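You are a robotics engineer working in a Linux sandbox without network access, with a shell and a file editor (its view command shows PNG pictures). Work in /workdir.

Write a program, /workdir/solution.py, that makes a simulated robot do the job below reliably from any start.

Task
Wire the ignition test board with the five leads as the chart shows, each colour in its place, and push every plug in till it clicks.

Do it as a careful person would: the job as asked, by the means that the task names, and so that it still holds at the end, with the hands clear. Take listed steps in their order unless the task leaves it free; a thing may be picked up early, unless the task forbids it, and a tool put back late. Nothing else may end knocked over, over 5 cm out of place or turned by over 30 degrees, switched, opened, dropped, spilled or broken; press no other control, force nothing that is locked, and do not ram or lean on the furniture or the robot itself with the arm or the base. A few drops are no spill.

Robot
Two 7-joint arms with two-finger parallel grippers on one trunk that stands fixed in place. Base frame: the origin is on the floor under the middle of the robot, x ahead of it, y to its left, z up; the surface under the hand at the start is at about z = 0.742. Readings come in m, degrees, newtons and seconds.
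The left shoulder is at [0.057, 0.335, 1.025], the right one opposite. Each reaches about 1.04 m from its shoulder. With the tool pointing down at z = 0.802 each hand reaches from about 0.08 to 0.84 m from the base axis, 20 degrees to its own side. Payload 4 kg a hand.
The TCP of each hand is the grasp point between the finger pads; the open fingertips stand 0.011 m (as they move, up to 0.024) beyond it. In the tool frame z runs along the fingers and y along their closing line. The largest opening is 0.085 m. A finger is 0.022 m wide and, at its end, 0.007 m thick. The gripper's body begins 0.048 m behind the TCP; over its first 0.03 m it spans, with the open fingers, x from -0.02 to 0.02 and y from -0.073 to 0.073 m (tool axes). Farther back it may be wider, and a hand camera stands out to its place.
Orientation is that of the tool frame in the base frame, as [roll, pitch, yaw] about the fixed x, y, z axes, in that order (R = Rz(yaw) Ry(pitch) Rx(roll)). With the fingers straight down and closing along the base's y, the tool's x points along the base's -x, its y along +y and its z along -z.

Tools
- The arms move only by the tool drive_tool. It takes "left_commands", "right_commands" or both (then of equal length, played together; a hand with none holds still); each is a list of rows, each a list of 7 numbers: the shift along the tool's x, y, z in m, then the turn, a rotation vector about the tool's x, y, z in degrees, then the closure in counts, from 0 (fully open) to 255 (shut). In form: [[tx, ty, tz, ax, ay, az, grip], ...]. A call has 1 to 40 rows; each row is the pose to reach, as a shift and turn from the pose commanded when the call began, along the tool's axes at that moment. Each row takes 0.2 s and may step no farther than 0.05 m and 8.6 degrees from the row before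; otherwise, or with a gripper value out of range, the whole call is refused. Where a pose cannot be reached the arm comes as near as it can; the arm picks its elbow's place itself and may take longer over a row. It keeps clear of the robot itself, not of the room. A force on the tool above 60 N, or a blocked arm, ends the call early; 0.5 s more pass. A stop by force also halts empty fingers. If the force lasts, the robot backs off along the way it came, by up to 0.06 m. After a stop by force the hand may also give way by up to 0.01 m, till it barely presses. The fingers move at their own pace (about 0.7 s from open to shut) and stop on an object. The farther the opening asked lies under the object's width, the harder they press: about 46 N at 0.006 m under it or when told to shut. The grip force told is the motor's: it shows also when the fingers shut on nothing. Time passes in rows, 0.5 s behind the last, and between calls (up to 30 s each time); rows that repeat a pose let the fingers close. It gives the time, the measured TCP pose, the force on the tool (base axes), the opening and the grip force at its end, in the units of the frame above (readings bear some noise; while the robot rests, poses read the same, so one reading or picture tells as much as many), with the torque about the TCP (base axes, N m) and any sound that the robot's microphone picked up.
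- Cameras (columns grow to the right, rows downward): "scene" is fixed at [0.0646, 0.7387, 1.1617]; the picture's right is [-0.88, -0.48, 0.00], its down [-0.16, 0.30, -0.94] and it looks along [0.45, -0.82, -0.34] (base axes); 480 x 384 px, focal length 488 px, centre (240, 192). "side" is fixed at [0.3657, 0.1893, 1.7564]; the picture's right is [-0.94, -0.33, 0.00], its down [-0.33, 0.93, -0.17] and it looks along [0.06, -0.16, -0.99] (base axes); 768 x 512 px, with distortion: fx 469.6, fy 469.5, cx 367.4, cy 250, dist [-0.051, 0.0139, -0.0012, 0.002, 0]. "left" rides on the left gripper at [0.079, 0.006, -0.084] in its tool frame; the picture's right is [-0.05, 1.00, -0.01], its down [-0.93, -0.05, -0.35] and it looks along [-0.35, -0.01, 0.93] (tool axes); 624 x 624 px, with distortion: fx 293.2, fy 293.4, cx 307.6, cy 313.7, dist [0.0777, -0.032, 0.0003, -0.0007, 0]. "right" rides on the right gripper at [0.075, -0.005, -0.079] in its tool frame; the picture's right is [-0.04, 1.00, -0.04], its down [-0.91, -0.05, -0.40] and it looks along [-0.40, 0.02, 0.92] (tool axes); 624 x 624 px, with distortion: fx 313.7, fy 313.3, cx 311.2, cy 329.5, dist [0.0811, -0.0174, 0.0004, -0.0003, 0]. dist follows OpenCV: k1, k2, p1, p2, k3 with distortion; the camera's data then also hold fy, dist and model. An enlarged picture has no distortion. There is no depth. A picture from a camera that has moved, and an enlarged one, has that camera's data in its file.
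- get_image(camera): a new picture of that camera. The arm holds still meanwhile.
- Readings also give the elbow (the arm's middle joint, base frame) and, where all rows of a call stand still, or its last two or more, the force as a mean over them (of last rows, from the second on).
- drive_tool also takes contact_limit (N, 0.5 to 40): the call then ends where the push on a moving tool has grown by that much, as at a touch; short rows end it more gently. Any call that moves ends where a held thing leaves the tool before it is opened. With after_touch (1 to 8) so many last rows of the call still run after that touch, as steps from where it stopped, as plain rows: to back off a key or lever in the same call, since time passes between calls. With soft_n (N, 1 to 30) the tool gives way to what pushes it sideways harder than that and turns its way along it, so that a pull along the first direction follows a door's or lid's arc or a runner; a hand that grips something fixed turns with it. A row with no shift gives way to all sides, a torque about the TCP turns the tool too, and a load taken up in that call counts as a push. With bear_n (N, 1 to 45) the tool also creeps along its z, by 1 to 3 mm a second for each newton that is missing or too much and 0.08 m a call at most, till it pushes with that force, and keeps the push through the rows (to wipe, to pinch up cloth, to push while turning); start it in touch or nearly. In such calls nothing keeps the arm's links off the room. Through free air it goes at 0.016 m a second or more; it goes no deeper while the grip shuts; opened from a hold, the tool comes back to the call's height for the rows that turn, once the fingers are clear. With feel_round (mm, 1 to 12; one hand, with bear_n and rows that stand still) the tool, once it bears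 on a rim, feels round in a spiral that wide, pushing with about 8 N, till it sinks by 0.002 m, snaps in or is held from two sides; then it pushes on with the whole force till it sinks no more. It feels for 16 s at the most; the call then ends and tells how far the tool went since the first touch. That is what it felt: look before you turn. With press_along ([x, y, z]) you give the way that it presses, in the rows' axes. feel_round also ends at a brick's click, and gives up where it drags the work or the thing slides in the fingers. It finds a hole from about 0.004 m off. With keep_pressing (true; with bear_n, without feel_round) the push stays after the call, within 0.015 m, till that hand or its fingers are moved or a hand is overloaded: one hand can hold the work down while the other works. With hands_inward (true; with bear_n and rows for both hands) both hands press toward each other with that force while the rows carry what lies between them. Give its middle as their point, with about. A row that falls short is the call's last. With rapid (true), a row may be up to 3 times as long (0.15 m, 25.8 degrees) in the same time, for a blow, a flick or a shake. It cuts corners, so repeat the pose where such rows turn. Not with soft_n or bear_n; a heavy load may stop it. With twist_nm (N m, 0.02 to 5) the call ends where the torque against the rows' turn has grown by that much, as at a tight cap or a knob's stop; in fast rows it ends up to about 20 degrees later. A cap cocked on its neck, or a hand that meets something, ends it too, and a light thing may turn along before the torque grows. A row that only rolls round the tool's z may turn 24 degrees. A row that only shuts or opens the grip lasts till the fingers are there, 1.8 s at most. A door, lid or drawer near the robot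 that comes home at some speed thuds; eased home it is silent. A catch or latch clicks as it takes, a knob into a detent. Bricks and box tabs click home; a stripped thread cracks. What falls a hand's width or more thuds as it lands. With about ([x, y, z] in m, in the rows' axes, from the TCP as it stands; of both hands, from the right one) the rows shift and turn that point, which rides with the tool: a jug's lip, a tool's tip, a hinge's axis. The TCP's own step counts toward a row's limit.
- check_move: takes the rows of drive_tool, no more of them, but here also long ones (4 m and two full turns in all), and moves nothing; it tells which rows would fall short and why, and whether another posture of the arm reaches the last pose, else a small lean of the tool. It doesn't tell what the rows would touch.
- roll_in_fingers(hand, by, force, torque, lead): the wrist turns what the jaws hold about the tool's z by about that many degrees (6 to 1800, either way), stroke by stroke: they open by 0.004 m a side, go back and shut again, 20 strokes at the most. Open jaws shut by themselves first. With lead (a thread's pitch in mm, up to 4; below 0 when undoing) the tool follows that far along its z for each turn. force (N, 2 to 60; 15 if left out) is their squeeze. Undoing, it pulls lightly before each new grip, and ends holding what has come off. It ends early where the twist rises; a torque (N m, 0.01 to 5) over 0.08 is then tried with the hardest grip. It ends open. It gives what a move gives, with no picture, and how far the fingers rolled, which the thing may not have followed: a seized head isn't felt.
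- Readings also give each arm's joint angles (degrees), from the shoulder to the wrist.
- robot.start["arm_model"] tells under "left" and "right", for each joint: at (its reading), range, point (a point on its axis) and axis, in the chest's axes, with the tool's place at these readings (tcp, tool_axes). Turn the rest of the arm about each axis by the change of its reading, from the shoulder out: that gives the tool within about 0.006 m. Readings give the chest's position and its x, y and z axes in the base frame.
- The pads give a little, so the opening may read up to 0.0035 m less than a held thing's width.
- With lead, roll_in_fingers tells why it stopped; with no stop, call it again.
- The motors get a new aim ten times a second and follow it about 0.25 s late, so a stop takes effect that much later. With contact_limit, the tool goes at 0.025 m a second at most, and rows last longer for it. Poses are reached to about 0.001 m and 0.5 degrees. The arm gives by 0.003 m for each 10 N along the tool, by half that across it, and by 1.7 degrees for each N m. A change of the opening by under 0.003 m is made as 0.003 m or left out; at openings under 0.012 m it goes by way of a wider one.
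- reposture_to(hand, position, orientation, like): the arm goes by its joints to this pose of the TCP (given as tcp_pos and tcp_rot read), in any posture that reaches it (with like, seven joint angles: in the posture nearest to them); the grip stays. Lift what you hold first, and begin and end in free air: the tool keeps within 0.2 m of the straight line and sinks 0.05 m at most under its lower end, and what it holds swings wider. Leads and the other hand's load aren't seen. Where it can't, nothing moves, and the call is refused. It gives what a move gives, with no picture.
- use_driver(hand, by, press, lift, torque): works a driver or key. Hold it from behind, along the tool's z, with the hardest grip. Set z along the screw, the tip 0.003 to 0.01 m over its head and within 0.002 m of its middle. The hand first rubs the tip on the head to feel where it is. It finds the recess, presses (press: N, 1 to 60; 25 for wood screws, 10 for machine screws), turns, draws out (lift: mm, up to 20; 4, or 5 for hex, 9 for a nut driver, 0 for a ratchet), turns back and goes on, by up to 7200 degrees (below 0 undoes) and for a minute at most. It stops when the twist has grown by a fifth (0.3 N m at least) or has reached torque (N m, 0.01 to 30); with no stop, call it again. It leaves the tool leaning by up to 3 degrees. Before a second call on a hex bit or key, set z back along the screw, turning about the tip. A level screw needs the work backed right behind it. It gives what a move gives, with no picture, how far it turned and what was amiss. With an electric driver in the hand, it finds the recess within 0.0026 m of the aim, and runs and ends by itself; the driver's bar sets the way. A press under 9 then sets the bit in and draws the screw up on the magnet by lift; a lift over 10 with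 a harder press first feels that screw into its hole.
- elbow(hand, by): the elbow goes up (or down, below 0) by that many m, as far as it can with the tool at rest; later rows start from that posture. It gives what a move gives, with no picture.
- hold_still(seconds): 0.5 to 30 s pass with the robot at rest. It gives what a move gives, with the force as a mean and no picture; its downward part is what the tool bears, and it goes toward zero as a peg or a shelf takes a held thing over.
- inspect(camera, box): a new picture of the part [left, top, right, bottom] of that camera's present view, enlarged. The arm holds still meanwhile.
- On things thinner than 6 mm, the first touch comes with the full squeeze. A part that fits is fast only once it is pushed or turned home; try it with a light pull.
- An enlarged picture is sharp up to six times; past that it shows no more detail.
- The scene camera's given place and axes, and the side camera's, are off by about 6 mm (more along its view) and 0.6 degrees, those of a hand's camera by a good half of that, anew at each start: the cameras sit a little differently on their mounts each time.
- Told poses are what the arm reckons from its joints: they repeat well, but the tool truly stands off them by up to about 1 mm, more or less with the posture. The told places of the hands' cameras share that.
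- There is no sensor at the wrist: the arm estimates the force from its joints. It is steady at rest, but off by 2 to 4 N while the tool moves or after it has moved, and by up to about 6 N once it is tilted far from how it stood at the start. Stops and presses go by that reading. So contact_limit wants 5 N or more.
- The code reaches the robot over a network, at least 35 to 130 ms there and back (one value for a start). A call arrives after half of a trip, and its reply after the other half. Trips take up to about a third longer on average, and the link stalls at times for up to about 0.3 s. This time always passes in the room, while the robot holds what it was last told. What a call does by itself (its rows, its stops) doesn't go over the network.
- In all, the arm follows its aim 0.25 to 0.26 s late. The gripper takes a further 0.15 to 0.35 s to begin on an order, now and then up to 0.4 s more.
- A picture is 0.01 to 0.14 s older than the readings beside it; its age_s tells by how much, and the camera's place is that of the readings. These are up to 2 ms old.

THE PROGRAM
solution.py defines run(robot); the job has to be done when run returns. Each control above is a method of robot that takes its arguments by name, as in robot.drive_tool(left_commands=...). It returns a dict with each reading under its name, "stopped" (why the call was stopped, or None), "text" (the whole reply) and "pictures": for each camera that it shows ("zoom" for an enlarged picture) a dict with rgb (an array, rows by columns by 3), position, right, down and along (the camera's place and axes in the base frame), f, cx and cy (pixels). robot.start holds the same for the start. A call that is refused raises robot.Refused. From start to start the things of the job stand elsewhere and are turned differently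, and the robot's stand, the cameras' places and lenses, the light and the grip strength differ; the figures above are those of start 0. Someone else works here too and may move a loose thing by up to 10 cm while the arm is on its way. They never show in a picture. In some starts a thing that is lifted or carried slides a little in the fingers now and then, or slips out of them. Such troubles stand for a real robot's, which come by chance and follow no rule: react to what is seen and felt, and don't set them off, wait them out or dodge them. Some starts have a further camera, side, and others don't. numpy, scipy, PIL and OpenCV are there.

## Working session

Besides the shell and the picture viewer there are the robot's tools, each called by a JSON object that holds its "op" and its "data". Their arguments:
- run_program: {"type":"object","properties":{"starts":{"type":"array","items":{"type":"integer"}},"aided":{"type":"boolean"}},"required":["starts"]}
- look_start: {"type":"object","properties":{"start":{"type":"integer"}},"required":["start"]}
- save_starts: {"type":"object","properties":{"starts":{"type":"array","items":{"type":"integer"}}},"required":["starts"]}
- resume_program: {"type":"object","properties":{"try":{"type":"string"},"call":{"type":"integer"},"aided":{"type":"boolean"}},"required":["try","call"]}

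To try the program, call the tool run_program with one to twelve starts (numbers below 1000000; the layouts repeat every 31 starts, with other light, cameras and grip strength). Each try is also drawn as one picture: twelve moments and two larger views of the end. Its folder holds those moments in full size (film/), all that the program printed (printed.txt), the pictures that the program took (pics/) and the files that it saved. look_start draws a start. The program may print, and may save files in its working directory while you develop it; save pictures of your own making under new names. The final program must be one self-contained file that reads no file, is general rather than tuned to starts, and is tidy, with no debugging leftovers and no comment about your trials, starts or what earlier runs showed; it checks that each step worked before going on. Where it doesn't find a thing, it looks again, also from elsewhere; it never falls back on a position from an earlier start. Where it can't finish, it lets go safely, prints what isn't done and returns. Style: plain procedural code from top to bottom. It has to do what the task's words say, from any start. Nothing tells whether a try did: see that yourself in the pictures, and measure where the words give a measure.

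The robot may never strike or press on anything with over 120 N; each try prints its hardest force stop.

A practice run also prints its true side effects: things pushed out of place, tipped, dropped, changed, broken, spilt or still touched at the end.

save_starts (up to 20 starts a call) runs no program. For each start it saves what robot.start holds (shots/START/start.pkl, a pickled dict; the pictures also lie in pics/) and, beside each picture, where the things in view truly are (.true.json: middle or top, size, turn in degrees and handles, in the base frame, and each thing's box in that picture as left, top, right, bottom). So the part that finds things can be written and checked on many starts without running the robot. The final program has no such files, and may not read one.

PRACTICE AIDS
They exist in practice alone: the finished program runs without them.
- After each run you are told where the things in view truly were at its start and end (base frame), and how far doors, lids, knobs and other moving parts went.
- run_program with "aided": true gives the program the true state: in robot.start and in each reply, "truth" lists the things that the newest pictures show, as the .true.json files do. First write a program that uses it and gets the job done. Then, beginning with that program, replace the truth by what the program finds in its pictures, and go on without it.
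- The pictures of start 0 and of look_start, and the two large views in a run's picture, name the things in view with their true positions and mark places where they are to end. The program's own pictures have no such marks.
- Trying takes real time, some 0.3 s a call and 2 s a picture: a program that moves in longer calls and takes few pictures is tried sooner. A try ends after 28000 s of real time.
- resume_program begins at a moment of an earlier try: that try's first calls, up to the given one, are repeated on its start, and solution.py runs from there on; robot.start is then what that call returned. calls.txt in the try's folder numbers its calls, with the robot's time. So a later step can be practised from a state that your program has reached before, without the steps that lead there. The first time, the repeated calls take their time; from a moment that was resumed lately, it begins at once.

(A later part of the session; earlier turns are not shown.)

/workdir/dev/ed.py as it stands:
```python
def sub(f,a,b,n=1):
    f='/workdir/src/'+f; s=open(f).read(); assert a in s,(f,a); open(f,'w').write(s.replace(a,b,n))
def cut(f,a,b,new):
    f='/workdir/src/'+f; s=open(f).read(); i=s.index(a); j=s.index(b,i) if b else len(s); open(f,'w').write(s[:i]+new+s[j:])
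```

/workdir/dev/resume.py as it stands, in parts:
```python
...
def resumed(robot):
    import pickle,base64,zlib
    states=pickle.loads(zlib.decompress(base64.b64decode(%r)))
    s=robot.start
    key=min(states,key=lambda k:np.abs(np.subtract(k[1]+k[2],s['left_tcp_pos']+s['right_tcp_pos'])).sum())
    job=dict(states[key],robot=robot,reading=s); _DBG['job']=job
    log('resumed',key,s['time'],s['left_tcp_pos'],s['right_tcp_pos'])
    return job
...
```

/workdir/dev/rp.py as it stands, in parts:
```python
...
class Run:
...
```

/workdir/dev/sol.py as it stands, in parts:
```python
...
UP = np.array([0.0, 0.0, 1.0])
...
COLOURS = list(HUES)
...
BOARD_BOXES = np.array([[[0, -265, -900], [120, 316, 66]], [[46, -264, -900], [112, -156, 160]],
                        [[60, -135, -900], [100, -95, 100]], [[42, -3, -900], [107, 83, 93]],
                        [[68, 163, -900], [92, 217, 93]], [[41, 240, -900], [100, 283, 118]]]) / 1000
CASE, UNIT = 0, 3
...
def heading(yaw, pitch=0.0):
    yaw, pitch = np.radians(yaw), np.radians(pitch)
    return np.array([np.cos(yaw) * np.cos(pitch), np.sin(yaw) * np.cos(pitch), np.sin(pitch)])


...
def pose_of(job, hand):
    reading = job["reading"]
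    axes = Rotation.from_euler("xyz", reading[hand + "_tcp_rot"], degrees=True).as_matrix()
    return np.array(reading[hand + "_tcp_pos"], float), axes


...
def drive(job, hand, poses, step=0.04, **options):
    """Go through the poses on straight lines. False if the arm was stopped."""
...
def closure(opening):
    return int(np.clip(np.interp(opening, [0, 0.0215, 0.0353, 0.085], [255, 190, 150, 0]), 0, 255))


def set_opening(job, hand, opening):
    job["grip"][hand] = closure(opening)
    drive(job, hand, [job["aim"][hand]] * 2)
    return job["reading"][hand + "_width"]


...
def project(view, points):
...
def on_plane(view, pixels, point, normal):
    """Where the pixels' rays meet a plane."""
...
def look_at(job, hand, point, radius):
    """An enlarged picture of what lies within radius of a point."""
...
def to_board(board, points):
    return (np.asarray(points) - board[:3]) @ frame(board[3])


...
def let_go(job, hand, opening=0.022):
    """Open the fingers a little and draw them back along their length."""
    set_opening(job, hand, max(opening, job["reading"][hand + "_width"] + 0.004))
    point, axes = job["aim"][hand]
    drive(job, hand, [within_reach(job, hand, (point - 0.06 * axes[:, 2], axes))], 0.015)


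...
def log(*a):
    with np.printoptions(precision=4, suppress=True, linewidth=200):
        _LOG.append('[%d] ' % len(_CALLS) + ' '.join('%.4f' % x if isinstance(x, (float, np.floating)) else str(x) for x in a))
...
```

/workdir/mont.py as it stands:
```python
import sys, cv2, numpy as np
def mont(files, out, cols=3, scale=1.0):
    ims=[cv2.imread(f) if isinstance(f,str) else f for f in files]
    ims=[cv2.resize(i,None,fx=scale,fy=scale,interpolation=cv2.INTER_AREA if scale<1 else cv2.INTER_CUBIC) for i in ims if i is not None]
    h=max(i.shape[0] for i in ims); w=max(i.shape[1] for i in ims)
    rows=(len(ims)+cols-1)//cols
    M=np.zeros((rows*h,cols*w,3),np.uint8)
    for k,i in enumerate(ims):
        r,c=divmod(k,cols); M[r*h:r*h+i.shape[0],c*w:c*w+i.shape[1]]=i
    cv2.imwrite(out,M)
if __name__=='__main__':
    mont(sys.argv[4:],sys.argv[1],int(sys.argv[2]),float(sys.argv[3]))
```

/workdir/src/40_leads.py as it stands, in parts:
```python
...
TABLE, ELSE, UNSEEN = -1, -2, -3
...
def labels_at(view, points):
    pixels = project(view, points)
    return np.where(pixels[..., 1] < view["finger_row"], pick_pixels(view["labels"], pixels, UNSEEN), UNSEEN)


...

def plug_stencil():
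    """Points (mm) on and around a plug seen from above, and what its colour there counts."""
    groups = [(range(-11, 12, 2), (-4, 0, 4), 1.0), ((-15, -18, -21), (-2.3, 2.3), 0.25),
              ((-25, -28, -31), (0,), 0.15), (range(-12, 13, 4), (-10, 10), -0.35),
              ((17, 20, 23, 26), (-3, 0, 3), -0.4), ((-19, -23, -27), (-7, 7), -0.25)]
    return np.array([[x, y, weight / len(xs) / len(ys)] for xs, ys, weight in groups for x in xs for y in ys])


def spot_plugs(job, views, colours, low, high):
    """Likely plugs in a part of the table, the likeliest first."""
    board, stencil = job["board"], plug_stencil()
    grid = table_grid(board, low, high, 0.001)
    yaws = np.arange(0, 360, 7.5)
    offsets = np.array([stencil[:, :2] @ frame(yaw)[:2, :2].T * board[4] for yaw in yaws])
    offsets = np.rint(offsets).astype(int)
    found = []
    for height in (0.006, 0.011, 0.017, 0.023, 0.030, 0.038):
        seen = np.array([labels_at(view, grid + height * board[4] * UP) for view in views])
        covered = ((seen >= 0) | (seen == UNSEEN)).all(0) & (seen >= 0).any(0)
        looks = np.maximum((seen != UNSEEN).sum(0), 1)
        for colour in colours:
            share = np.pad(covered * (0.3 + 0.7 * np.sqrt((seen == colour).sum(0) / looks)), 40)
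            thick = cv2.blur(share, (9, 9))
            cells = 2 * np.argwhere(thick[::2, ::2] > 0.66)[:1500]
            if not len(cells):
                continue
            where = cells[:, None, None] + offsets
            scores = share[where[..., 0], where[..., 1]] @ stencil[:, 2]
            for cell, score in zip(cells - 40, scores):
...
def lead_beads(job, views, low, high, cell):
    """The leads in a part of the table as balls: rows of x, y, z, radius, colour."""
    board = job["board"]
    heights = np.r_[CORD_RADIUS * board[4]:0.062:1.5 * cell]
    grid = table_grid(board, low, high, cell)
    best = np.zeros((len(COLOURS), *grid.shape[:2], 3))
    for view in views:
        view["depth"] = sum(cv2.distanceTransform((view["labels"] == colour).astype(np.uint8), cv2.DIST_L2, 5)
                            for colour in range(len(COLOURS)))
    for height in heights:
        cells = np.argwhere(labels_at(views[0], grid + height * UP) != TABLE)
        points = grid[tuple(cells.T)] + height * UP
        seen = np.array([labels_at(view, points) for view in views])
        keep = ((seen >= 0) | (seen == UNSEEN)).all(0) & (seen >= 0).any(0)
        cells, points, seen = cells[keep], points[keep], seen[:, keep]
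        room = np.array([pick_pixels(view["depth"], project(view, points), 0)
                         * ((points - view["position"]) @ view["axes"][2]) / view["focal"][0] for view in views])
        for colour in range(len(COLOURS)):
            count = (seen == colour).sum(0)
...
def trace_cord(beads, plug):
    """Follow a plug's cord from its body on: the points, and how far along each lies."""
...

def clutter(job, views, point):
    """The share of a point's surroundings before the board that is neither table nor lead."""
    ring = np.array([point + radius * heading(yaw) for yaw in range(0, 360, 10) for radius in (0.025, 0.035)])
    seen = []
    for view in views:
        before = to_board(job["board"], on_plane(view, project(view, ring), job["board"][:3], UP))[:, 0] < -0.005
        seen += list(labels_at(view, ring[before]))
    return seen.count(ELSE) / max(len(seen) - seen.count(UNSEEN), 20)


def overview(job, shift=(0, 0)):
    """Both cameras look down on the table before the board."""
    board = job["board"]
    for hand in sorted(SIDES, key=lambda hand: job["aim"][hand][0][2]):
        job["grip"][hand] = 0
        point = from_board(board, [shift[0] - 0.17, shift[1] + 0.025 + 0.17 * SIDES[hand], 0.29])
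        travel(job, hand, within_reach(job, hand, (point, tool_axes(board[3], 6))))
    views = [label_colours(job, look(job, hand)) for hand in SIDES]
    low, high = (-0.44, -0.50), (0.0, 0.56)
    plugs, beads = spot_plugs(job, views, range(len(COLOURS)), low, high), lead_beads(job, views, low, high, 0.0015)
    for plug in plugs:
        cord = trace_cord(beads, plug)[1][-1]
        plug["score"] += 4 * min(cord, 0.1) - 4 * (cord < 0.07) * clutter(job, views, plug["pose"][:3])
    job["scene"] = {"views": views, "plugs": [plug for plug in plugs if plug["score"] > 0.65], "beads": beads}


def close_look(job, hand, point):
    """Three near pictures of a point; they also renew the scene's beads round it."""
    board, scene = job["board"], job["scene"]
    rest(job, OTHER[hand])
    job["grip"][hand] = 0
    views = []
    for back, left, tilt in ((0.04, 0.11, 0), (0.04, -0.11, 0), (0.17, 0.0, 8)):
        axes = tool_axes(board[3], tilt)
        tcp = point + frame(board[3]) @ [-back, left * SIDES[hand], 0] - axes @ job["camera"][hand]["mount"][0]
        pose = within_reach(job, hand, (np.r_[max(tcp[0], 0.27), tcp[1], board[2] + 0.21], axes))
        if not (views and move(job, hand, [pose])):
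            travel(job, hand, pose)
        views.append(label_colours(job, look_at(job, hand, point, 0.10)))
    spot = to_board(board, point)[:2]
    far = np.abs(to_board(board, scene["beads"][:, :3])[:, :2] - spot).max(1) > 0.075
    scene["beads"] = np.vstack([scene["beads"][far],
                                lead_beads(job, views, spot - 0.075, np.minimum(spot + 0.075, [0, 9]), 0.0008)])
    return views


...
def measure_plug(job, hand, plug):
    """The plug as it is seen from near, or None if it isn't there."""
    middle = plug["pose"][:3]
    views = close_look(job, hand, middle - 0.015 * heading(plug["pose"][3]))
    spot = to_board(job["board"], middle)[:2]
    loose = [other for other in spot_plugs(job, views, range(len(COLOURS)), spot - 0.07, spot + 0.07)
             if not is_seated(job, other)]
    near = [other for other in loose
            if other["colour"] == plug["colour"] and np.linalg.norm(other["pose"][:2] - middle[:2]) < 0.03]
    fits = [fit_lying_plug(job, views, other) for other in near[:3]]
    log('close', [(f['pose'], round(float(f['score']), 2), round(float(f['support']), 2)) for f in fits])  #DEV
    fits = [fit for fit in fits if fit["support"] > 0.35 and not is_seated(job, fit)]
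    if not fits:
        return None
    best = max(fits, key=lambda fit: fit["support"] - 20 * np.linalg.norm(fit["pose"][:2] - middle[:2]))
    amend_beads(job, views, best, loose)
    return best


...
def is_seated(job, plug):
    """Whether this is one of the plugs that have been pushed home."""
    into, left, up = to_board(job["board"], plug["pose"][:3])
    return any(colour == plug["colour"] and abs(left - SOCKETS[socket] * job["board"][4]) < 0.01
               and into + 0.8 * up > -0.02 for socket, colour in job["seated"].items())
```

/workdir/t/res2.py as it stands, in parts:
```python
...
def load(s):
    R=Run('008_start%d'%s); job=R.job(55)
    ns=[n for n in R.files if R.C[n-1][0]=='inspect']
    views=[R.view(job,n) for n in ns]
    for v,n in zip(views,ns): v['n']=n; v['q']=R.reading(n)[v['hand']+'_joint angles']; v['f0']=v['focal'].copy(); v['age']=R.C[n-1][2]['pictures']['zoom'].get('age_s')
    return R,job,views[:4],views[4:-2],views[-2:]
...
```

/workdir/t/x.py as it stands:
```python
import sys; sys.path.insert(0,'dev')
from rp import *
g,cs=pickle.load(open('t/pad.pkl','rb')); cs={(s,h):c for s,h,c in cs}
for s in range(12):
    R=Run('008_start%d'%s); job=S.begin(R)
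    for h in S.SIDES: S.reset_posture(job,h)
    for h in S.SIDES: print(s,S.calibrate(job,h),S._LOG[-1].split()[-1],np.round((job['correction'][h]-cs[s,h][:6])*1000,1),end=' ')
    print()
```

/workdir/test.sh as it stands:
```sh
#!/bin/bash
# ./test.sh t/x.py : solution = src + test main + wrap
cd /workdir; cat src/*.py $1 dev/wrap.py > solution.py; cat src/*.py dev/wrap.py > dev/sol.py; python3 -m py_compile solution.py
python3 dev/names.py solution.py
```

```bash
cd /workdir && python3 - <<'E'
import pickle,numpy as np
np.set_printoptions(precision=3,suppress=True)
res=pickle.load(open('v/ev.pkl','rb'))
seen=set()
for r in res:
    for p in r['new']:
        if p['seated']: continue
        if (p['true']<0 and (0.2<p['clutter']<0.7 or p['cord']<0.06 and p['clutter']<0.7) and p['score']>0.85) or (p['true']>=0 and p['clutter']>0.22):
            key=(r['d'],p['colour'],tuple(np.round(p['loc'][:2]/0.05)))
            if key in seen: continue
            seen.add(key); print(r['d'][9:],r['n'],p['colour'],p['loc'],'s%.2f cord%.3f cl%.2f'%(p['score'],p['cord'],p['clutter']),p['true'])
E
```

```text
start0 39 0 [-0.048  0.508  0.017] s1.17 cord0.033 cl0.44 -1
start0 39 3 [-0.086  0.258  0.038] s1.00 cord0.050 cl0.03 -1
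start0 39 3 [-0.102  0.304  0.03 ] s0.96 cord0.045 cl0.07 -1
start0 39 0 [-0.06   0.47   0.038] s0.96 cord0.070 cl0.46 -1
start0 286 0 [-0.148 -0.212  0.038] s0.88 cord0.043 cl0.01 -1
start0 446 1 [-0.072 -0.194  0.038] s1.30 cord0.042 cl0.04 -1
start0 446 4 [-0.156  0.264  0.023] s1.00 cord0.035 cl0.10 -1
start0 446 2 [-0.044  0.266  0.017] s0.93 cord0.043 cl0.09 -1
start10 42 3 [-0.086  0.346  0.041] s1.32 cord0.023 cl0.01 -1
start10 42 4 [-0.132 -0.17   0.032] s0.91 cord0.045 cl0.08 -1
start10 134 1 [-0.048 -0.302  0.032] s1.34 cord0.023 cl0.00 -1
start10 531 3 [-0.092  0.384  0.041] s1.32 cord0.023 cl0.01 -1
start10 531 0 [-0.154 -0.204  0.041] s0.88 cord0.044 cl0.00 -1
start11 42 3 [-0.17   0.212  0.038] s0.90 cord0.042 cl0.00 -1
start11 228 0 [-0.058 -0.072  0.011] s0.91 cord0.046 cl0.01 -1
start11 308 0 [-0.064 -0.078  0.006] s0.92 cord0.055 cl0.01 -1
start11 308 3 [-0.11   0.182  0.011] s0.86 cord0.069 cl0.23 -1
start11 381 0 [-0.144 -0.24   0.011] s0.94 cord0.038 cl0.06 -1
start11 486 1 [-0.21  -0.196  0.03 ] s0.95 cord0.045 cl0.10 -1
start11 605 3 [-0.114  0.236  0.006] s1.10 cord0.039 cl0.04 -1
start11 605 0 [-0.06  -0.28   0.006] s0.89 cord0.059 cl0.01 -1
start11 708 0 [-0.102 -0.284  0.017] s1.00 cord0.037 cl0.04 -1
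start11 708 0 [-0.094 -0.27   0.038] s0.94 cord0.051 cl0.01 -1
start11 708 0 [-0.056 -0.226  0.038] s0.94 cord0.055 cl0.05 -1
start11 762 0 [-0.166 -0.278  0.038] s0.90 cord0.023 cl0.01 -1
start11 762 0 [-0.194 -0.23   0.03 ] s0.90 cord0.023 cl0.00 -1
start11 893 0 [-0.056 -0.224  0.038] s0.99 cord0.054 cl0.02 -1
start13 117 3 [-0.056  0.228  0.036] s1.01 cord0.023 cl0.04 -1
start13 596 1 [-0.166 -0.238  0.036] s1.28 cord0.051 cl0.01 -1
start13 596 0 [-0.046 -0.128  0.028] s0.86 cord0.044 cl0.03 -1
start4 119 2 [-0.134  0.232  0.03 ] s0.95 cord0.045 cl0.03 -1
start4 119 3 [-0.146  0.264  0.023] s0.87 cord0.044 cl0.06 -1
start4 233 4 [-0.098 -0.138  0.006] s0.97 cord0.044 cl0.08 -1
start4 464 4 [-0.114  0.204  0.03 ] s0.91 cord0.040 cl0.10 -1
start4 575 0 [-0.13  -0.218  0.039] s0.93 cord0.047 cl0.01 -1
start5 41 3 [-0.12  0.34  0.04] s1.28 cord0.054 cl0.00 -1
start5 41 3 [-0.206  0.27   0.032] s0.97 cord0.040 cl0.07 -1
start5 41 2 [-0.128  0.29   0.032] s0.94 cord0.046 cl0.03 -1
start6 327 3 [-0.046 -0.18   0.016] s0.94 cord0.045 cl0.00 -1
start6 405 0 [-0.16  -0.098  0.006] s0.93 cord0.048 cl0.17 -1
start6 491 0 [-0.042 -0.22   0.006] s0.93 cord0.041 cl0.03 -1
start6 491 0 [-0.048 -0.126  0.028] s0.91 cord0.046 cl0.03 -1
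start6 608 4 [-0.038 -0.024  0.01 ] s0.78 cord0.125 cl0.26 7
start6 665 1 [-0.01  -0.048  0.022] s0.92 cord0.391 cl0.24 3
start6 665 3 [-0.122 -0.094  0.022] s0.90 cord0.043 cl0.08 -1
start9 48 3 [-0.088  0.268  0.028] s0.93 cord0.046 cl0.01 -1
start9 244 0 [-0.148  0.112  0.021] s0.92 cord0.023 cl0.08 -1
start9 390 3 [-0.044 -0.172  0.01 ] s0.89 cord0.044 cl0.01 -1
start9 771 0 [-0.122 -0.17   0.028] s1.07 cord0.035 cl0.01 -1
start9 771 3 [-0.04  -0.176  0.006] s0.91 cord0.039 cl0.08 -1
start12 110 3 [-0.114  0.222  0.036] s0.93 cord0.023 cl0.12 -1
start12 110 3 [-0.124  0.25   0.036] s0.88 cord0.046 cl0.10 -1
start12 110 1 [-0.116 -0.186  0.028] s0.86 cord0.045 cl0.01 -1
start12 615 0 [-0.052 -0.212  0.022] s0.85 cord0.053 cl0.00 -1
start14 41 1 [-0.07  -0.216  0.039] s1.22 cord0.023 cl0.00 -1
start14 41 0 [-0.046  0.552  0.011] s1.10 cord0.023 cl0.51 -1
start14 41 2 [-0.046  0.042  0.017] s0.91 cord0.023 cl0.05 -1
start14 41 1 [-0.048 -0.322  0.006] s0.86 cord0.047 cl0.00 -1
start14 117 1 [-0.018 -0.308  0.039] s1.22 cord0.023 cl0.00 -1
start14 239 0 [-0.06   0.524  0.039] s0.89 cord0.023 cl0.51 -1
start14 239 1 [-0.152 -0.232  0.039] s0.85 cord0.023 cl0.03 -1
start14 408 2 [-0.048  0.266  0.011] s1.01 cord0.045 cl0.03 -1
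start14 408 3 [-0.046 -0.196  0.006] s0.89 cord0.043 cl0.07 -1
start14 408 1 [-0.142 -0.322  0.024] s0.89 cord0.047 cl0.01 -1
start14 788 4 [-0.044  0.198  0.011] s0.93 cord0.043 cl0.03 -1
start14 836 0 [-0.136 -0.24   0.006] s0.92 cord0.045 cl0.01 -1
start32 41 0 [-0.08   0.546  0.041] s1.11 cord0.023 cl0.62 -1
start32 41 1 [-0.142 -0.168  0.041] s0.95 cord0.048 cl0.08 -1
start32 41 0 [-0.062  0.554  0.041] s0.93 cord0.023 cl0.35 -1
start32 41 1 [-0.138 -0.214  0.041] s0.90 cord0.044 cl0.08 -1
start32 405 0 [-0.198  0.544  0.012] s1.06 cord0.023 cl0.35 -1
start32 405 0 [-0.226 -0.258  0.041] s0.97 cord0.042 cl0.00 -1
start32 405 0 [-0.2    0.516  0.041] s0.91 cord0.049 cl0.37 -1
start32 532 0 [-0.186 -0.188  0.041] s0.96 cord0.031 cl0.06 -1
start32 532 1 [-0.19  -0.236  0.041] s0.95 cord0.040 cl0.08 -1
start32 650 0 [-0.208 -0.256  0.041] s0.94 cord0.040 cl0.01 -1
start33 39 1 [-0.15  -0.204  0.035] s0.87 cord0.039 cl0.06 -1
start33 112 4 [-0.088 -0.13   0.006] s1.24 cord0.404 cl0.25 7
start33 204 3 [-0.144  0.248  0.021] s0.87 cord0.044 cl0.10 -1
start33 760 0 [-0.202 -0.03   0.016] s1.26 cord0.034 cl0.03 -1
start33 790 0 [-0.174 -0.038  0.016] s1.02 cord0.032 cl0.12 -1
start34 39 1 [-0.112 -0.212  0.037] s0.94 cord0.046 cl0.00 -1
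start34 39 1 [-0.162 -0.174  0.037] s0.86 cord0.035 cl0.08 -1
start34 114 0 [-0.138 -0.226  0.011] s0.95 cord0.023 cl0.04 -1
start34 192 0 [-0.044 -0.224  0.029] s0.99 cord0.049 cl0.00 -1
start34 428 0 [-0.13  -0.174  0.037] s0.97 cord0.038 cl0.07 -1
start34 428 0 [-0.062 -0.132  0.037] s0.85 cord0.060 cl0.01 -1
start34 458 0 [-0.142 -0.182  0.029] s1.01 cord0.023 cl0.12 -1
start34 536 0 [-0.12  -0.184  0.006] s1.12 cord0.054 cl0.08 -1
start34 738 0 [-0.046 -0.226  0.006] s0.99 cord0.043 cl0.00 -1
start36 41 3 [-0.122  0.34   0.04 ] s1.23 cord0.053 cl0.01 -1
start36 41 3 [-0.208  0.268  0.04 ] s0.95 cord0.046 cl0.07 -1
start36 41 2 [-0.128  0.286  0.04 ] s0.90 cord0.047 cl0.03 -1
start36 672 1 [-0.362 -0.066  0.006] s0.86 cord0.038 cl0.05 -1
start36 812 1 [-0.31  -0.06   0.006] s0.97 cord0.038 cl0.09 -1
start36 1164 4 [-0.046  0.202  0.018] s0.91 cord0.044 cl0.03 -1
start37 116 1 [-0.152 -0.138  0.036] s0.85 cord0.044 cl0.04 -1
start37 511 0 [-0.12  -0.208  0.036] s0.96 cord0.052 cl0.01 -1
start37 511 0 [-0.134 -0.124  0.036] s0.93 cord0.023 cl0.07 -1
start37 584 0 [-0.048 -0.218  0.022] s0.93 cord0.048 cl0.05 -1
start37 584 0 [-0.142 -0.128  0.022] s0.85 cord0.046 cl0.04 -1
start37 672 0 [-0.102 -0.146  0.028] s0.98 cord0.037 cl0.05 -1
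start38 41 0 [-0.014  0.554  0.037] s1.04 cord0.023 cl0.36 -1
start38 118 1 [-0.09  -0.266  0.037] s1.30 cord0.023 cl0.03 -1
start38 118 1 [-0.244 -0.31   0.022] s1.02 cord0.038 cl0.00 -1
start38 118 1 [-0.204 -0.294  0.029] s0.95 cord0.054 cl0.01 -1
start38 118 1 [-0.252 -0.248  0.037] s0.89 cord0.023 cl0.00 -1
start38 118 2 [-0.16   0.266  0.037] s0.87 cord0.039 cl0.08 -1
start38 228 1 [-0.098 -0.282  0.011] s0.92 cord0.042 cl0.01 -1
start38 441 0 [-0.14  -0.208  0.017] s0.98 cord0.023 cl0.08 -1
start38 441 1 [-0.172 -0.29   0.029] s0.92 cord0.023 cl0.04 -1
start38 555 0 [-0.044 -0.224  0.029] s0.88 cord0.036 cl0.02 -1
start38 730 0 [-0.046 -0.13   0.029] s0.85 cord0.036 cl0.11 -1
start38 765 2 [-0.048  0.26   0.006] s0.87 cord0.048 cl0.07 -1
start38 826 0 [-0.184 -0.17   0.011] s0.85 cord0.029 cl0.01 -1
start39 39 1 [-0.094 -0.246  0.029] s0.95 cord0.046 cl0.06 -1
start39 114 2 [-0.158  0.226  0.037] s0.88 cord0.043 cl0.05 -1
start39 193 3 [-0.096  0.296  0.006] s0.87 cord0.051 cl0.01 -1
start39 553 0 [-0.028  0.47   0.011] s1.25 cord0.037 cl0.69 -1
start40 464 0 [-0.158  0.092  0.006] s1.07 cord0.042 cl0.05 -1
start40 556 2 [-0.296  0.302  0.006] s1.39 cord0.104 cl0.39 9
start40 634 0 [-0.12   0.1    0.006] s0.77 cord0.392 cl0.22 0
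start40 746 0 [-0.108 -0.216  0.006] s0.92 cord0.057 cl0.07 -1
start40 834 0 [-0.166 -0.276  0.006] s1.21 cord0.102 cl0.31 -1
start40 834 0 [-0.172 -0.266  0.035] s1.04 cord0.108 cl0.33 -1
start44 226 3 [-0.056  0.304  0.036] s1.32 cord0.023 cl0.02 -1
start44 226 3 [-0.058  0.228  0.036] s0.87 cord0.023 cl0.04 -1
start44 502 1 [-0.13  -0.238  0.036] s0.93 cord0.043 cl0.04 -1
start44 502 0 [-0.12  -0.27   0.036] s0.92 cord0.045 cl0.04 -1
start44 584 1 [-0.14  -0.282  0.028] s0.97 cord0.044 cl0.04 -1
```

```bash
cd /workdir && python3 - <<'E'
import sys; sys.path.insert(0,'dev')
from ed import *
sub('40_leads.py','''def plug_stencil():''','''def is_off_board(board, points):
    local = to_board(board, points)[..., :2] / board[4]
    return ((local < BOARD_BOXES[CASE, 0, :2]) | (local > BOARD_BOXES[CASE, 1, :2])).any(-1)


def plug_stencil():''')
sub('40_leads.py','''        covered = ((seen >= 0) | (seen == UNSEEN)).all(0) & (seen >= 0).any(0)
        looks = np.maximum((seen != UNSEEN).sum(0), 1)
''','''        looks = np.maximum((seen != UNSEEN).sum(0), 1 if height < 0.012 else 2)
        covered = ((seen >= 0).sum(0) == looks) & is_off_board(board, grid)
''')
sub('40_leads.py','''np.argwhere(labels_at(views[0], grid + height * UP) != TABLE)''','''np.argwhere((labels_at(views[0], grid + height * UP) != TABLE) & beside)''')
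sub('40_leads.py','''    best = np.zeros((len(COLOURS), *grid.shape[:2], 3))
''','''    best, beside = np.zeros((len(COLOURS), *grid.shape[:2], 3)), is_off_board(board, grid)
''')
cut('40_leads.py','def clutter','def overview','''def is_lead(job, views, plug):
    """Whether this is a lead's plug: a thing of its colour on a tray has no bare table round it, and no cord."""
    board = job["board"]
    ring = plug["pose"][:3] + [radius * heading(yaw) for yaw in range(0, 360, 10) for radius in (0.025, 0.035)]
    seen = []
    for view in views:
        before = to_board(board, on_plane(view, project(view, ring), board[:3], UP))[:, 0] < -0.005
        seen += list(labels_at(view, ring[before | is_off_board(board, ring + 0.06 * heading(board[3]))]))
    clutter = seen.count(ELSE) / max(len(seen) - seen.count(UNSEEN), 20)
    return clutter < (0.55 if trace_cord(job["scene"]["beads"], plug)[1][-1] > 0.09 else 0.3)


''')
cut('40_leads.py','''    low, high = (-0.44, -0.50)''','def close_look','''    low, high = (-0.44, -0.50), (0.05, 0.56)
    scene = job["scene"] = {"views": views, "beads": lead_beads(job, views, low, high, 0.0015)}
    scene["plugs"] = [plug for plug in spot_plugs(job, views, range(len(COLOURS)), low, high) if is_lead(job, views, plug)]
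    for plug in scene["plugs"]:
        plug["score"] += 4 * min(trace_cord(scene["beads"], plug)[1][-1], 0.1)


''')
sub('40_leads.py','''np.vstack([scene["beads"][far],
                                lead_beads(job, views, spot - 0.075, np.minimum(spot + 0.075, [0, 9]), 0.0008)])''','''np.vstack([scene["beads"][far], lead_beads(job, views, spot - 0.075, spot + 0.075, 0.0008)])''')
sub('40_leads.py','''fit["support"] > 0.35 and not is_seated(job, fit)]''','''fit["support"] > 0.35 and not is_seated(job, fit) and is_lead(job, views, fit)]''')
E
python3 dev/story.py runs/033_start38 | cut -c1-160 | tail -18; grep -h "cord width" runs/03[23]*/log.txt | awk '{printf "%s ",$4}'; echo; dev/lg.sh 033_start38 730 860 | cut -c1-220
```

```text
== runs/033_start38
60 y(-200,-26,6 y-33) 2l out(-94,258 c-0.31) *
119 y(-136,280,6 y35) 0l *
174 g(-92,198,6 y-33) 5l out(-86,-154 c-0.25) *
229 g(-100,-162,6 y-33) 9r lay(-84,-234 y5) BOARD SEATS
293 g(-76,-236,11 y-25) 9r *
350 r(-102,-44,6 y-25) 8r lay(-82,-96 y5)
381 r(-74,-94,6 y-10) 8r out(-86,-234 c-0.28) *
442 r(-140,-240,6 y-93) 10r *
496 o(-86,-268,29 y20) 7r out(-116,22 c-0.26) felt6.9 *
556 o(-126,42,6 y42) 6r *
612 b(-144,-88,6 y12) 3l blocked cord 2.0 out(-158,96 c-0.26) STOP@638 the held thing left the t HEARD@638 thud lay(-112,34 y5)
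649 b(-48,76,11 y20) 3l out(-100,186 c-0.32) * cord 0.0 cord 0.0
766 b(-84,236,6 y50) 1l blocked cord 0.0 cord 0.4 cord 0.4 cord 0.4
895 b(-90,256,6 y50) 1l blocked cord 0.0 cord 0.0
963 b(-136,214,6 y57) 1l blocked cord 0.0 cord 0.4
1015 b(-124,232,17 y50) 1l blocked cord 0.4 cord 0.0 cord 0.0 LIMIT
0.0015 0.0000 0.0015 0.0027 0.0030 0.0027 0.0024 0.0028 0.0028 0.0064 0.0028 0.0020 0.0000 0.0017 0.0027 0.0068 0.0019 0.0024 0.0019 0.0073 0.0031 0.0025 0.0025 0.0077 0.0024 0.0024 0.0024 0.0020 0.0000 0.0000 0.0000 0.0004 0.0004 0.0004 0.0000 0.0000 0.0000 0.0004 0.0004 0.0000 0.0000 None 0.0021 0.0019 0.0016 0.0000 0.0019 0.0021 
[731] scene 
[747] cord grip {cost: (3.1), blocked: (0.0), tip: [0.450, 0.196, 0.732]), opening: 0.017, ahead: (0.047), turn: 0, hand: left}
[751] down [-0.020 -0.691 -0.3 ] [ 0.3 1.1 -1.8]
[752] cord width 0.000
[760] scene y1.2
[760] cord grip None
[766] scene b1.6 y0.67 y1.1
[766] TAKE blue [-0.084 0.236 0.005] 49.7 1 left
[775] close [([ 0.499, 0.245, 0.737, 50.0, 1.3, -1.7]), 1.1, 0.8)]
[775] grip 1 {cost: 24.1, blocked: 31.1, shift: -0.002, opening: 0.019, depth: 0.002, tilt: 10.3, yaw: 50.0}
[775] grip None {cost: 24.1, blocked: 31.1, shift: -0.002, opening: 0.019, depth: 0.002, tilt: 10.3, yaw: 50.0}
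[775] setback blocked
[782] cord grip {cost: (4.1), blocked: (0.0), tip: [0.437, 0.180, 0.732]), opening: 0.017, ahead: (0.089), turn: 0, hand: left}
[786] down [-0.307 -0.416 -0.6 ] [ 2.2 -1. -1.8]
[787] cord width 0.000
[795] scene 
[811] cord grip {cost: (3.6), blocked: (0.0), tip: [0.441, 0.193, 0.732]), opening: 0.017, ahead: (0.067), turn: 0, hand: left}
[818] down [-0.627 -0.020 -0.2 ] [ 0.3 -1.3 -0.2]
[819] cord width 0.000
[827] scene 
[843] cord grip {cost: (4.0), blocked: (0.002), tip: [0.429, 0.175, 0.732]), opening: 0.017, ahead: (0.085), turn: 0, hand: left}
[848] down [ 0.156 -0.196 -0.2 ] [ 0.4 1.8 -3. ]
[849] cord width 0.000
[857] scene 
```

```bash
cd /workdir && cat dev/resume.py; python3 - <<'E'
import sys; sys.path.insert(0,'dev')
from rp import *
R=Run('033_start38')
for n in (633,634,635,636,637,638,751,752,753,754,787,788,819,820):
    c=R.C[n-1]; r=c[2]
    if c[0]=='drive_tool': print(n,r['time'],r['left_width'],r['left_grasp_force'],r['right_width'],r['right_grasp_force'],r['left_tcp_pos'],r['left_contact_force'],r['stopped'])
E
```

```text
"""dev/resume.py t/x.py RUN:CALL ... : solution = src + embedded job states (picked by time) + test + wrap"""
import sys,pickle,base64,zlib,os
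sys.path.insert(0,'dev')
os.system('cat src/*.py dev/wrap.py > dev/sol.py')
from rp import *
states={}
for a in sys.argv[2:]:
    d,n=a.split(':'); R=Run(d); job=R.job(int(n))
    t=job['reading']['time']; key=(t,tuple(job['reading']['left_tcp_pos']),tuple(job['reading']['right_tcp_pos']))
    nxt=pickle.loads(R.C[int(n)][3]); job.update(nxt)
    for k in ('robot','reading'): job.pop(k)
    for v in job['camera'].values(): v['rgb']=np.zeros_like(v['rgb'])
    states[key]=job
blob=base64.b64encode(zlib.compress(pickle.dumps(states))).decode()
open('/tmp/emb.py','w').write('''

def resumed(robot):
    import pickle,base64,zlib
    states=pickle.loads(zlib.decompress(base64.b64decode(%r)))
    s=robot.start
    key=min(states,key=lambda k:np.abs(np.subtract(k[1]+k[2],s['left_tcp_pos']+s['right_tcp_pos'])).sum())
    job=dict(states[key],robot=robot,reading=s); _DBG['job']=job
    log('resumed',key,s['time'],s['left_tcp_pos'],s['right_tcp_pos'])
    return job
'''%blob+open(sys.argv[1]).read())
os.system('./test.sh /tmp/emb.py')
633 1065.2 0.0852 0.1 0.0176 0.1 [0.4406, 0.4189, 1.0219] [0.7, 0.6, -2.5] None
634 1066.0 0.0852 0.0 0.0176 0.0 [0.4406, 0.4189, 1.0219] [0.7, 0.6, -2.6] None
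635 1068.1 0.0852 0.1 0.0176 0.4 [0.4406, 0.4189, 1.0219] [0.7, 0.6, -2.7] None
636 1069.5 0.0852 0.0 0.002 87.5 [0.4406, 0.4189, 1.0219] [0.7, 0.7, -2.4] None
637 1085.6 0.0852 0.3 0.0004 87.6 [0.4405, 0.4189, 1.0219] [-0.9, 1.3, -2.5] None
638 1092.4 0.0852 0.0 0.0 69.6 [0.4405, 0.4189, 1.0219] [-0.9, 1.0, -2.5] stopped in row 8 (right hand): the held thing left the tool; the commanded pose is now the measured one
751 1292.7 0.0172 0.1 0.0848 0.1 [0.4514, 0.1957, 0.7561] [0.3, 1.1, -1.8] None
752 1294.2 0.0 75.6 0.0848 0.0 [0.4514, 0.1957, 0.756] [0.5, 1.2, -2.4] None
753 1295.6 0.0168 0.0 0.0848 0.0 [0.4514, 0.1957, 0.756] [0.3, 1.1, -2.4] None
754 1297.0 0.0168 0.0 0.0848 0.0 [0.4519, 0.1962, 0.8165] [-0.5, 1.2, -2.9] None
787 1336.1 0.0 73.7 0.0848 0.0 [0.4378, 0.1809, 0.7564] [2.4, -0.3, -2.1] None
788 1337.5 0.0168 0.2 0.0848 0.0 [0.4378, 0.1809, 0.7564] [2.0, -0.8, -2.4] None
819 1375.3 0.0004 87.7 0.0848 0.0 [0.4416, 0.1936, 0.756] [0.5, -1.3, -1.0] None
820 1377.0 0.0176 0.1 0.0848 0.0 [0.4416, 0.1936, 0.756] [0.6, -1.2, -0.9] None
```

```bash
cd /workdir && cat > t/x.py <<'E'

def run(robot):
    job = resumed(robot)
    hand = "left"
    job["grip"][hand] = closure(0.017)
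    def state(tag):
        log(tag, job["grip"][hand], job["reading"][hand + "_width"], job["reading"][hand + "_grasp_force"])
    def pic():
        tcp, axes = pose_of(job, hand)
        look_at(job, hand, tcp + axes @ [0, 0, 0.02], 0.04)
    pic()
    for count in (250, 247, 252):
        job["grip"][hand] = count
        drive(job, hand, [job["aim"][hand]] * 2); state('shut')
        drive(job, hand, [job["aim"][hand]] * 8); state('later')
        pic()
        set_opening(job, hand, 0.017)
    job["grip"][hand] = 250
    drive(job, hand, [job["aim"][hand]] * 2); state('shut')
    point, axes = job["aim"][hand]
    for z in (0.03, 0.1, 0.2):
        drive(job, hand, [(point + z * UP, axes)], 0.01, contact_limit=8); state('up')
        pic()
    for k in range(3):
        drive(job, hand, [job["aim"][hand]] * 40); state('wait')
    drive(job, hand, [(point + 0.01 * UP, axes)], 0.01, contact_limit=8); state('down')
    let_go(job, hand)
    for count in (250, 247, 252):
        job["grip"][hand] = count
        drive(job, hand, [job["aim"][hand]] * 2); state('empty')
        set_opening(job, hand, 0.017)
E
python3 dev/resume.py t/x.py 033_start38:751
```

```text
(no output)
```

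{"op": "resume_program", "data": {"try": "033_start38", "call": 751, "aided": true}}

```text
start 38: the program ran to its end; ended at 1367 s after 32 calls; force stops 0; side effects: none; picture: runs/034_start38/film.png
truly, at the start (base frame, m): red lead middle [0.403, 0.039, 0.734]; red plug middle [0.514, 0.069, 0.737], turned -108.0 degrees; red plug middle [0.504, -0.037, 0.737], turned -131.0 degrees; orange lead middle [0.427, -0.271, 0.734]; orange plug middle [0.506, -0.181, 0.737], turned -65.0 degrees; orange plug middle [0.553, -0.265, 0.737], turned -73.0 degrees; green lead middle [0.384, 0.237, 0.734]; green plug middle [0.496, 0.208, 0.737], turned -126.0 degrees; green plug middle [0.456, 0.138, 0.737], turned -147.0 degrees; blue lead middle [0.373, -0.153, 0.734]; blue plug middle [0.458, -0.086, 0.737], turned -85.0 degrees; blue plug middle [0.486, -0.119, 0.737], turned -77.0 degrees; yellow lead middle [0.318, 0.079, 0.734]; yellow plug middle [0.439, 0.117, 0.737], turned -112.0 degrees; yellow plug middle [0.406, -0.026, 0.737], turned -120.0 degrees; dowel sleeve middle [0.418, 0.423, 0.749], turned -48.0 degrees
truly, at the end (base frame, m): red lead middle [0.503, -0.165, 0.746]; red plug middle [0.609, -0.208, 0.761], turned -86.0 degrees; red plug middle [0.602, -0.115, 0.761], turned -85.0 degrees; orange lead middle [0.484, -0.062, 0.746]; orange plug middle [0.594, -0.023, 0.761], turned -85.0 degrees; orange plug middle [0.598, -0.076, 0.761], turned -85.0 degrees; green lead middle [0.497, -0.073, 0.75]; green plug middle [0.591, 0.016, 0.761], turned -85.0 degrees; green plug middle [0.606, -0.169, 0.761], turned -85.0 degrees; blue lead middle [0.452, 0.12, 0.751]; blue plug middle [0.584, 0.094, 0.761], turned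 95.0 degrees; blue plug middle [0.483, 0.255, 0.737], turned 155.0 degrees; yellow lead middle [0.467, 0.188, 0.745]; yellow plug middle [0.57, 0.269, 0.761], turned -85.0 degrees; yellow plug middle [0.581, 0.133, 0.761], turned -85.0 degrees; dowel sleeve middle [0.418, 0.423, 0.749], turned -48.0 degrees
```

```bash
cd /workdir && cat runs/034_start38/log.txt; python3 mont.py v/a.png 7 0.42 $(ls runs/034_start38/pics/*zoom.png | tail -7)
```

```text
[0] resumed (1292.7, (0.4514, 0.1957, 0.7561), (0.4394, -0.4198, 1.02)) 1292.7000 [0.4513, 0.1957, 0.7562] [0.4394, -0.4197, 1.0201]
[2] stop stopped in row 2 (left hand): the held thing left the tool; the commanded pose is now the measured one
[2] shut 250 0.0028 13.5000
[3] later 250 0.0028 13.5000
[6] shut 247 0.0036 1.0000
[7] later 247 0.0036 0.9000
[10] shut 252 0.0000 78.3000
[11] later 252 0.0000 78.3000
[14] shut 250 0.0032 3.5000
[15] stop stopped in row 4 (left hand): the held thing left the tool; the commanded pose is now the measured one
[15] up 250 0.0004 0.1000
[17] up 250 0.0012 0.1000
[19] up 250 0.0012 0.1000
[21] wait 250 0.0012 0.1000
[22] wait 250 0.0012 0.0000
[23] wait 250 0.0012 0.0000
[24] down 250 0.0012 0.1000
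[27] empty 250 0.0028 0.1000
[29] empty 247 0.0032 0.1000
[31] empty 252 0.0000 62.8000
[32] cpu 0.2908
```

View /workdir/v/a.png

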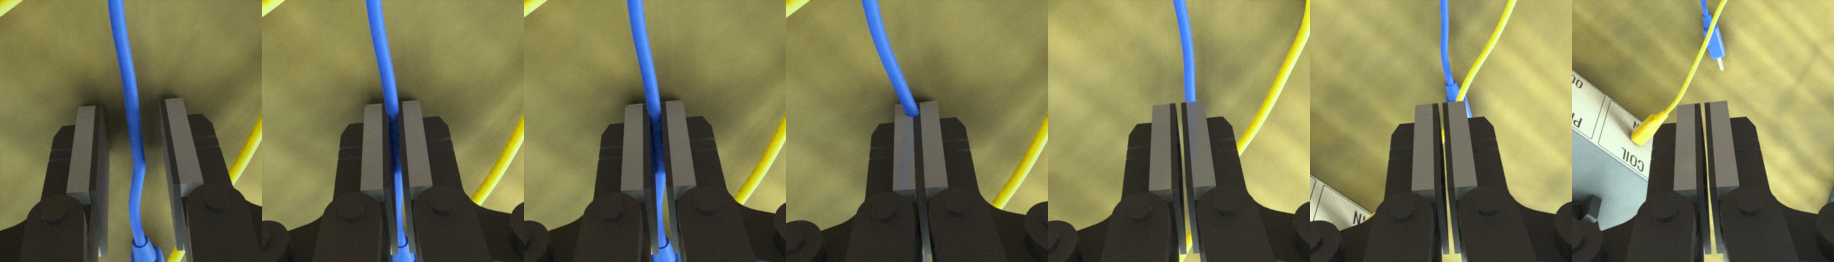

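```bash
cd /workdir && cat > t/x.py <<'E'

def run(robot):
    job = resumed(robot)
    hand = "left"
    job["grip"][hand] = closure(0.017)
    def state(tag):
        log(tag, job["grip"][hand], job["reading"][hand + "_width"], job["reading"][hand + "_grasp_force"])
    def pic():
        tcp, axes = pose_of(job, hand)
        look_at(job, hand, tcp + axes @ [0, 0, 0.02], 0.04)
    point, axes = job["aim"][hand]
    for count in (251, 255):
        job["grip"][hand] = count
        drive(job, hand, [job["aim"][hand]] * 2); state('shut')
        drive(job, hand, [job["aim"][hand]] * 8); state('later')
        for z in (0.015,) if count == 251 else (0.03, 0.1, 0.16):
            drive(job, hand, [(point + z * UP, axes)], 0.01, contact_limit=8); state('up')
            pic()
        for k in range(3):
            drive(job, hand, [job["aim"][hand]] * 40); state('wait')
        pic()
        drive(job, hand, [(point, axes)], 0.004, contact_limit=8); state('down')
        set_opening(job, hand, 0.017)
    let_go(job, hand)
E
python3 dev/resume.py t/x.py 033_start38:751
```

```text
(no output)
```

{"op": "resume_program", "data": {"try": "033_start38", "call": 751, "aided": true}}

```text
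start 38: the program ran to its end; ended at 1377 s after 27 calls; force stops 0; side effects: none; picture: runs/035_start38/film.png
truly, at the start (base frame, m): red lead middle [0.403, 0.039, 0.734]; red plug middle [0.514, 0.069, 0.737], turned -108.0 degrees; red plug middle [0.504, -0.037, 0.737], turned -131.0 degrees; orange lead middle [0.427, -0.271, 0.734]; orange plug middle [0.506, -0.181, 0.737], turned -65.0 degrees; orange plug middle [0.553, -0.265, 0.737], turned -73.0 degrees; green lead middle [0.384, 0.237, 0.734]; green plug middle [0.496, 0.208, 0.737], turned -126.0 degrees; green plug middle [0.456, 0.138, 0.737], turned -147.0 degrees; blue lead middle [0.373, -0.153, 0.734]; blue plug middle [0.458, -0.086, 0.737], turned -85.0 degrees; blue plug middle [0.486, -0.119, 0.737], turned -77.0 degrees; yellow lead middle [0.318, 0.079, 0.734]; yellow plug middle [0.439, 0.117, 0.737], turned -112.0 degrees; yellow plug middle [0.406, -0.026, 0.737], turned -120.0 degrees; dowel sleeve middle [0.418, 0.423, 0.749], turned -48.0 degrees
truly, at the end (base frame, m): red lead middle [0.503, -0.165, 0.746]; red plug middle [0.609, -0.208, 0.761], turned -86.0 degrees; red plug middle [0.602, -0.115, 0.761], turned -85.0 degrees; orange lead middle [0.484, -0.062, 0.746]; orange plug middle [0.594, -0.023, 0.761], turned -85.0 degrees; orange plug middle [0.598, -0.076, 0.761], turned -85.0 degrees; green lead middle [0.497, -0.073, 0.75]; green plug middle [0.591, 0.016, 0.761], turned -85.0 degrees; green plug middle [0.606, -0.169, 0.761], turned -85.0 degrees; blue lead middle [0.445, 0.123, 0.744]; blue plug middle [0.584, 0.094, 0.761], turned 95.0 degrees; blue plug middle [0.478, 0.241, 0.742], turned 134.0 degrees; yellow lead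 middle [0.467, 0.195, 0.742]; yellow plug middle [0.57, 0.269, 0.761], turned -85.0 degrees; yellow plug middle [0.581, 0.133, 0.761], turned -85.0 degrees; ignition test board middle [0.658, 0.046, 0.809], turned -85.0 degrees
```

```bash
cd /workdir && cat runs/035_start38/log.txt; python3 mont.py v/a.png 6 0.42 $(ls runs/035_start38/pics/*zoom.png | tail -6)
```

```text
[0] resumed (1292.7, (0.4514, 0.1957, 0.7561), (0.4394, -0.4198, 1.02)) 1292.7000 [0.4513, 0.1957, 0.7562] [0.4394, -0.4197, 1.0201]
[1] shut 251 0.0000 75.6000
[2] later 251 0.0000 75.3000
[3] up 251 0.0000 75.4000
[5] wait 251 0.0000 75.8000
[6] wait 251 0.0000 75.6000
[7] wait 251 0.0000 75.2000
[9] down 251 0.0000 75.1000
[11] shut 255 0.0004 87.3000
[12] later 255 0.0004 88.2000
[13] up 255 0.0004 87.4000
[15] up 255 0.0004 88.1000
[17] up 255 0.0004 87.4000
[19] wait 255 0.0004 87.5000
[20] wait 255 0.0004 87.6000
[21] wait 255 0.0004 87.8000
[24] down 255 0.0004 87.8000
[27] cpu 0.3385
```

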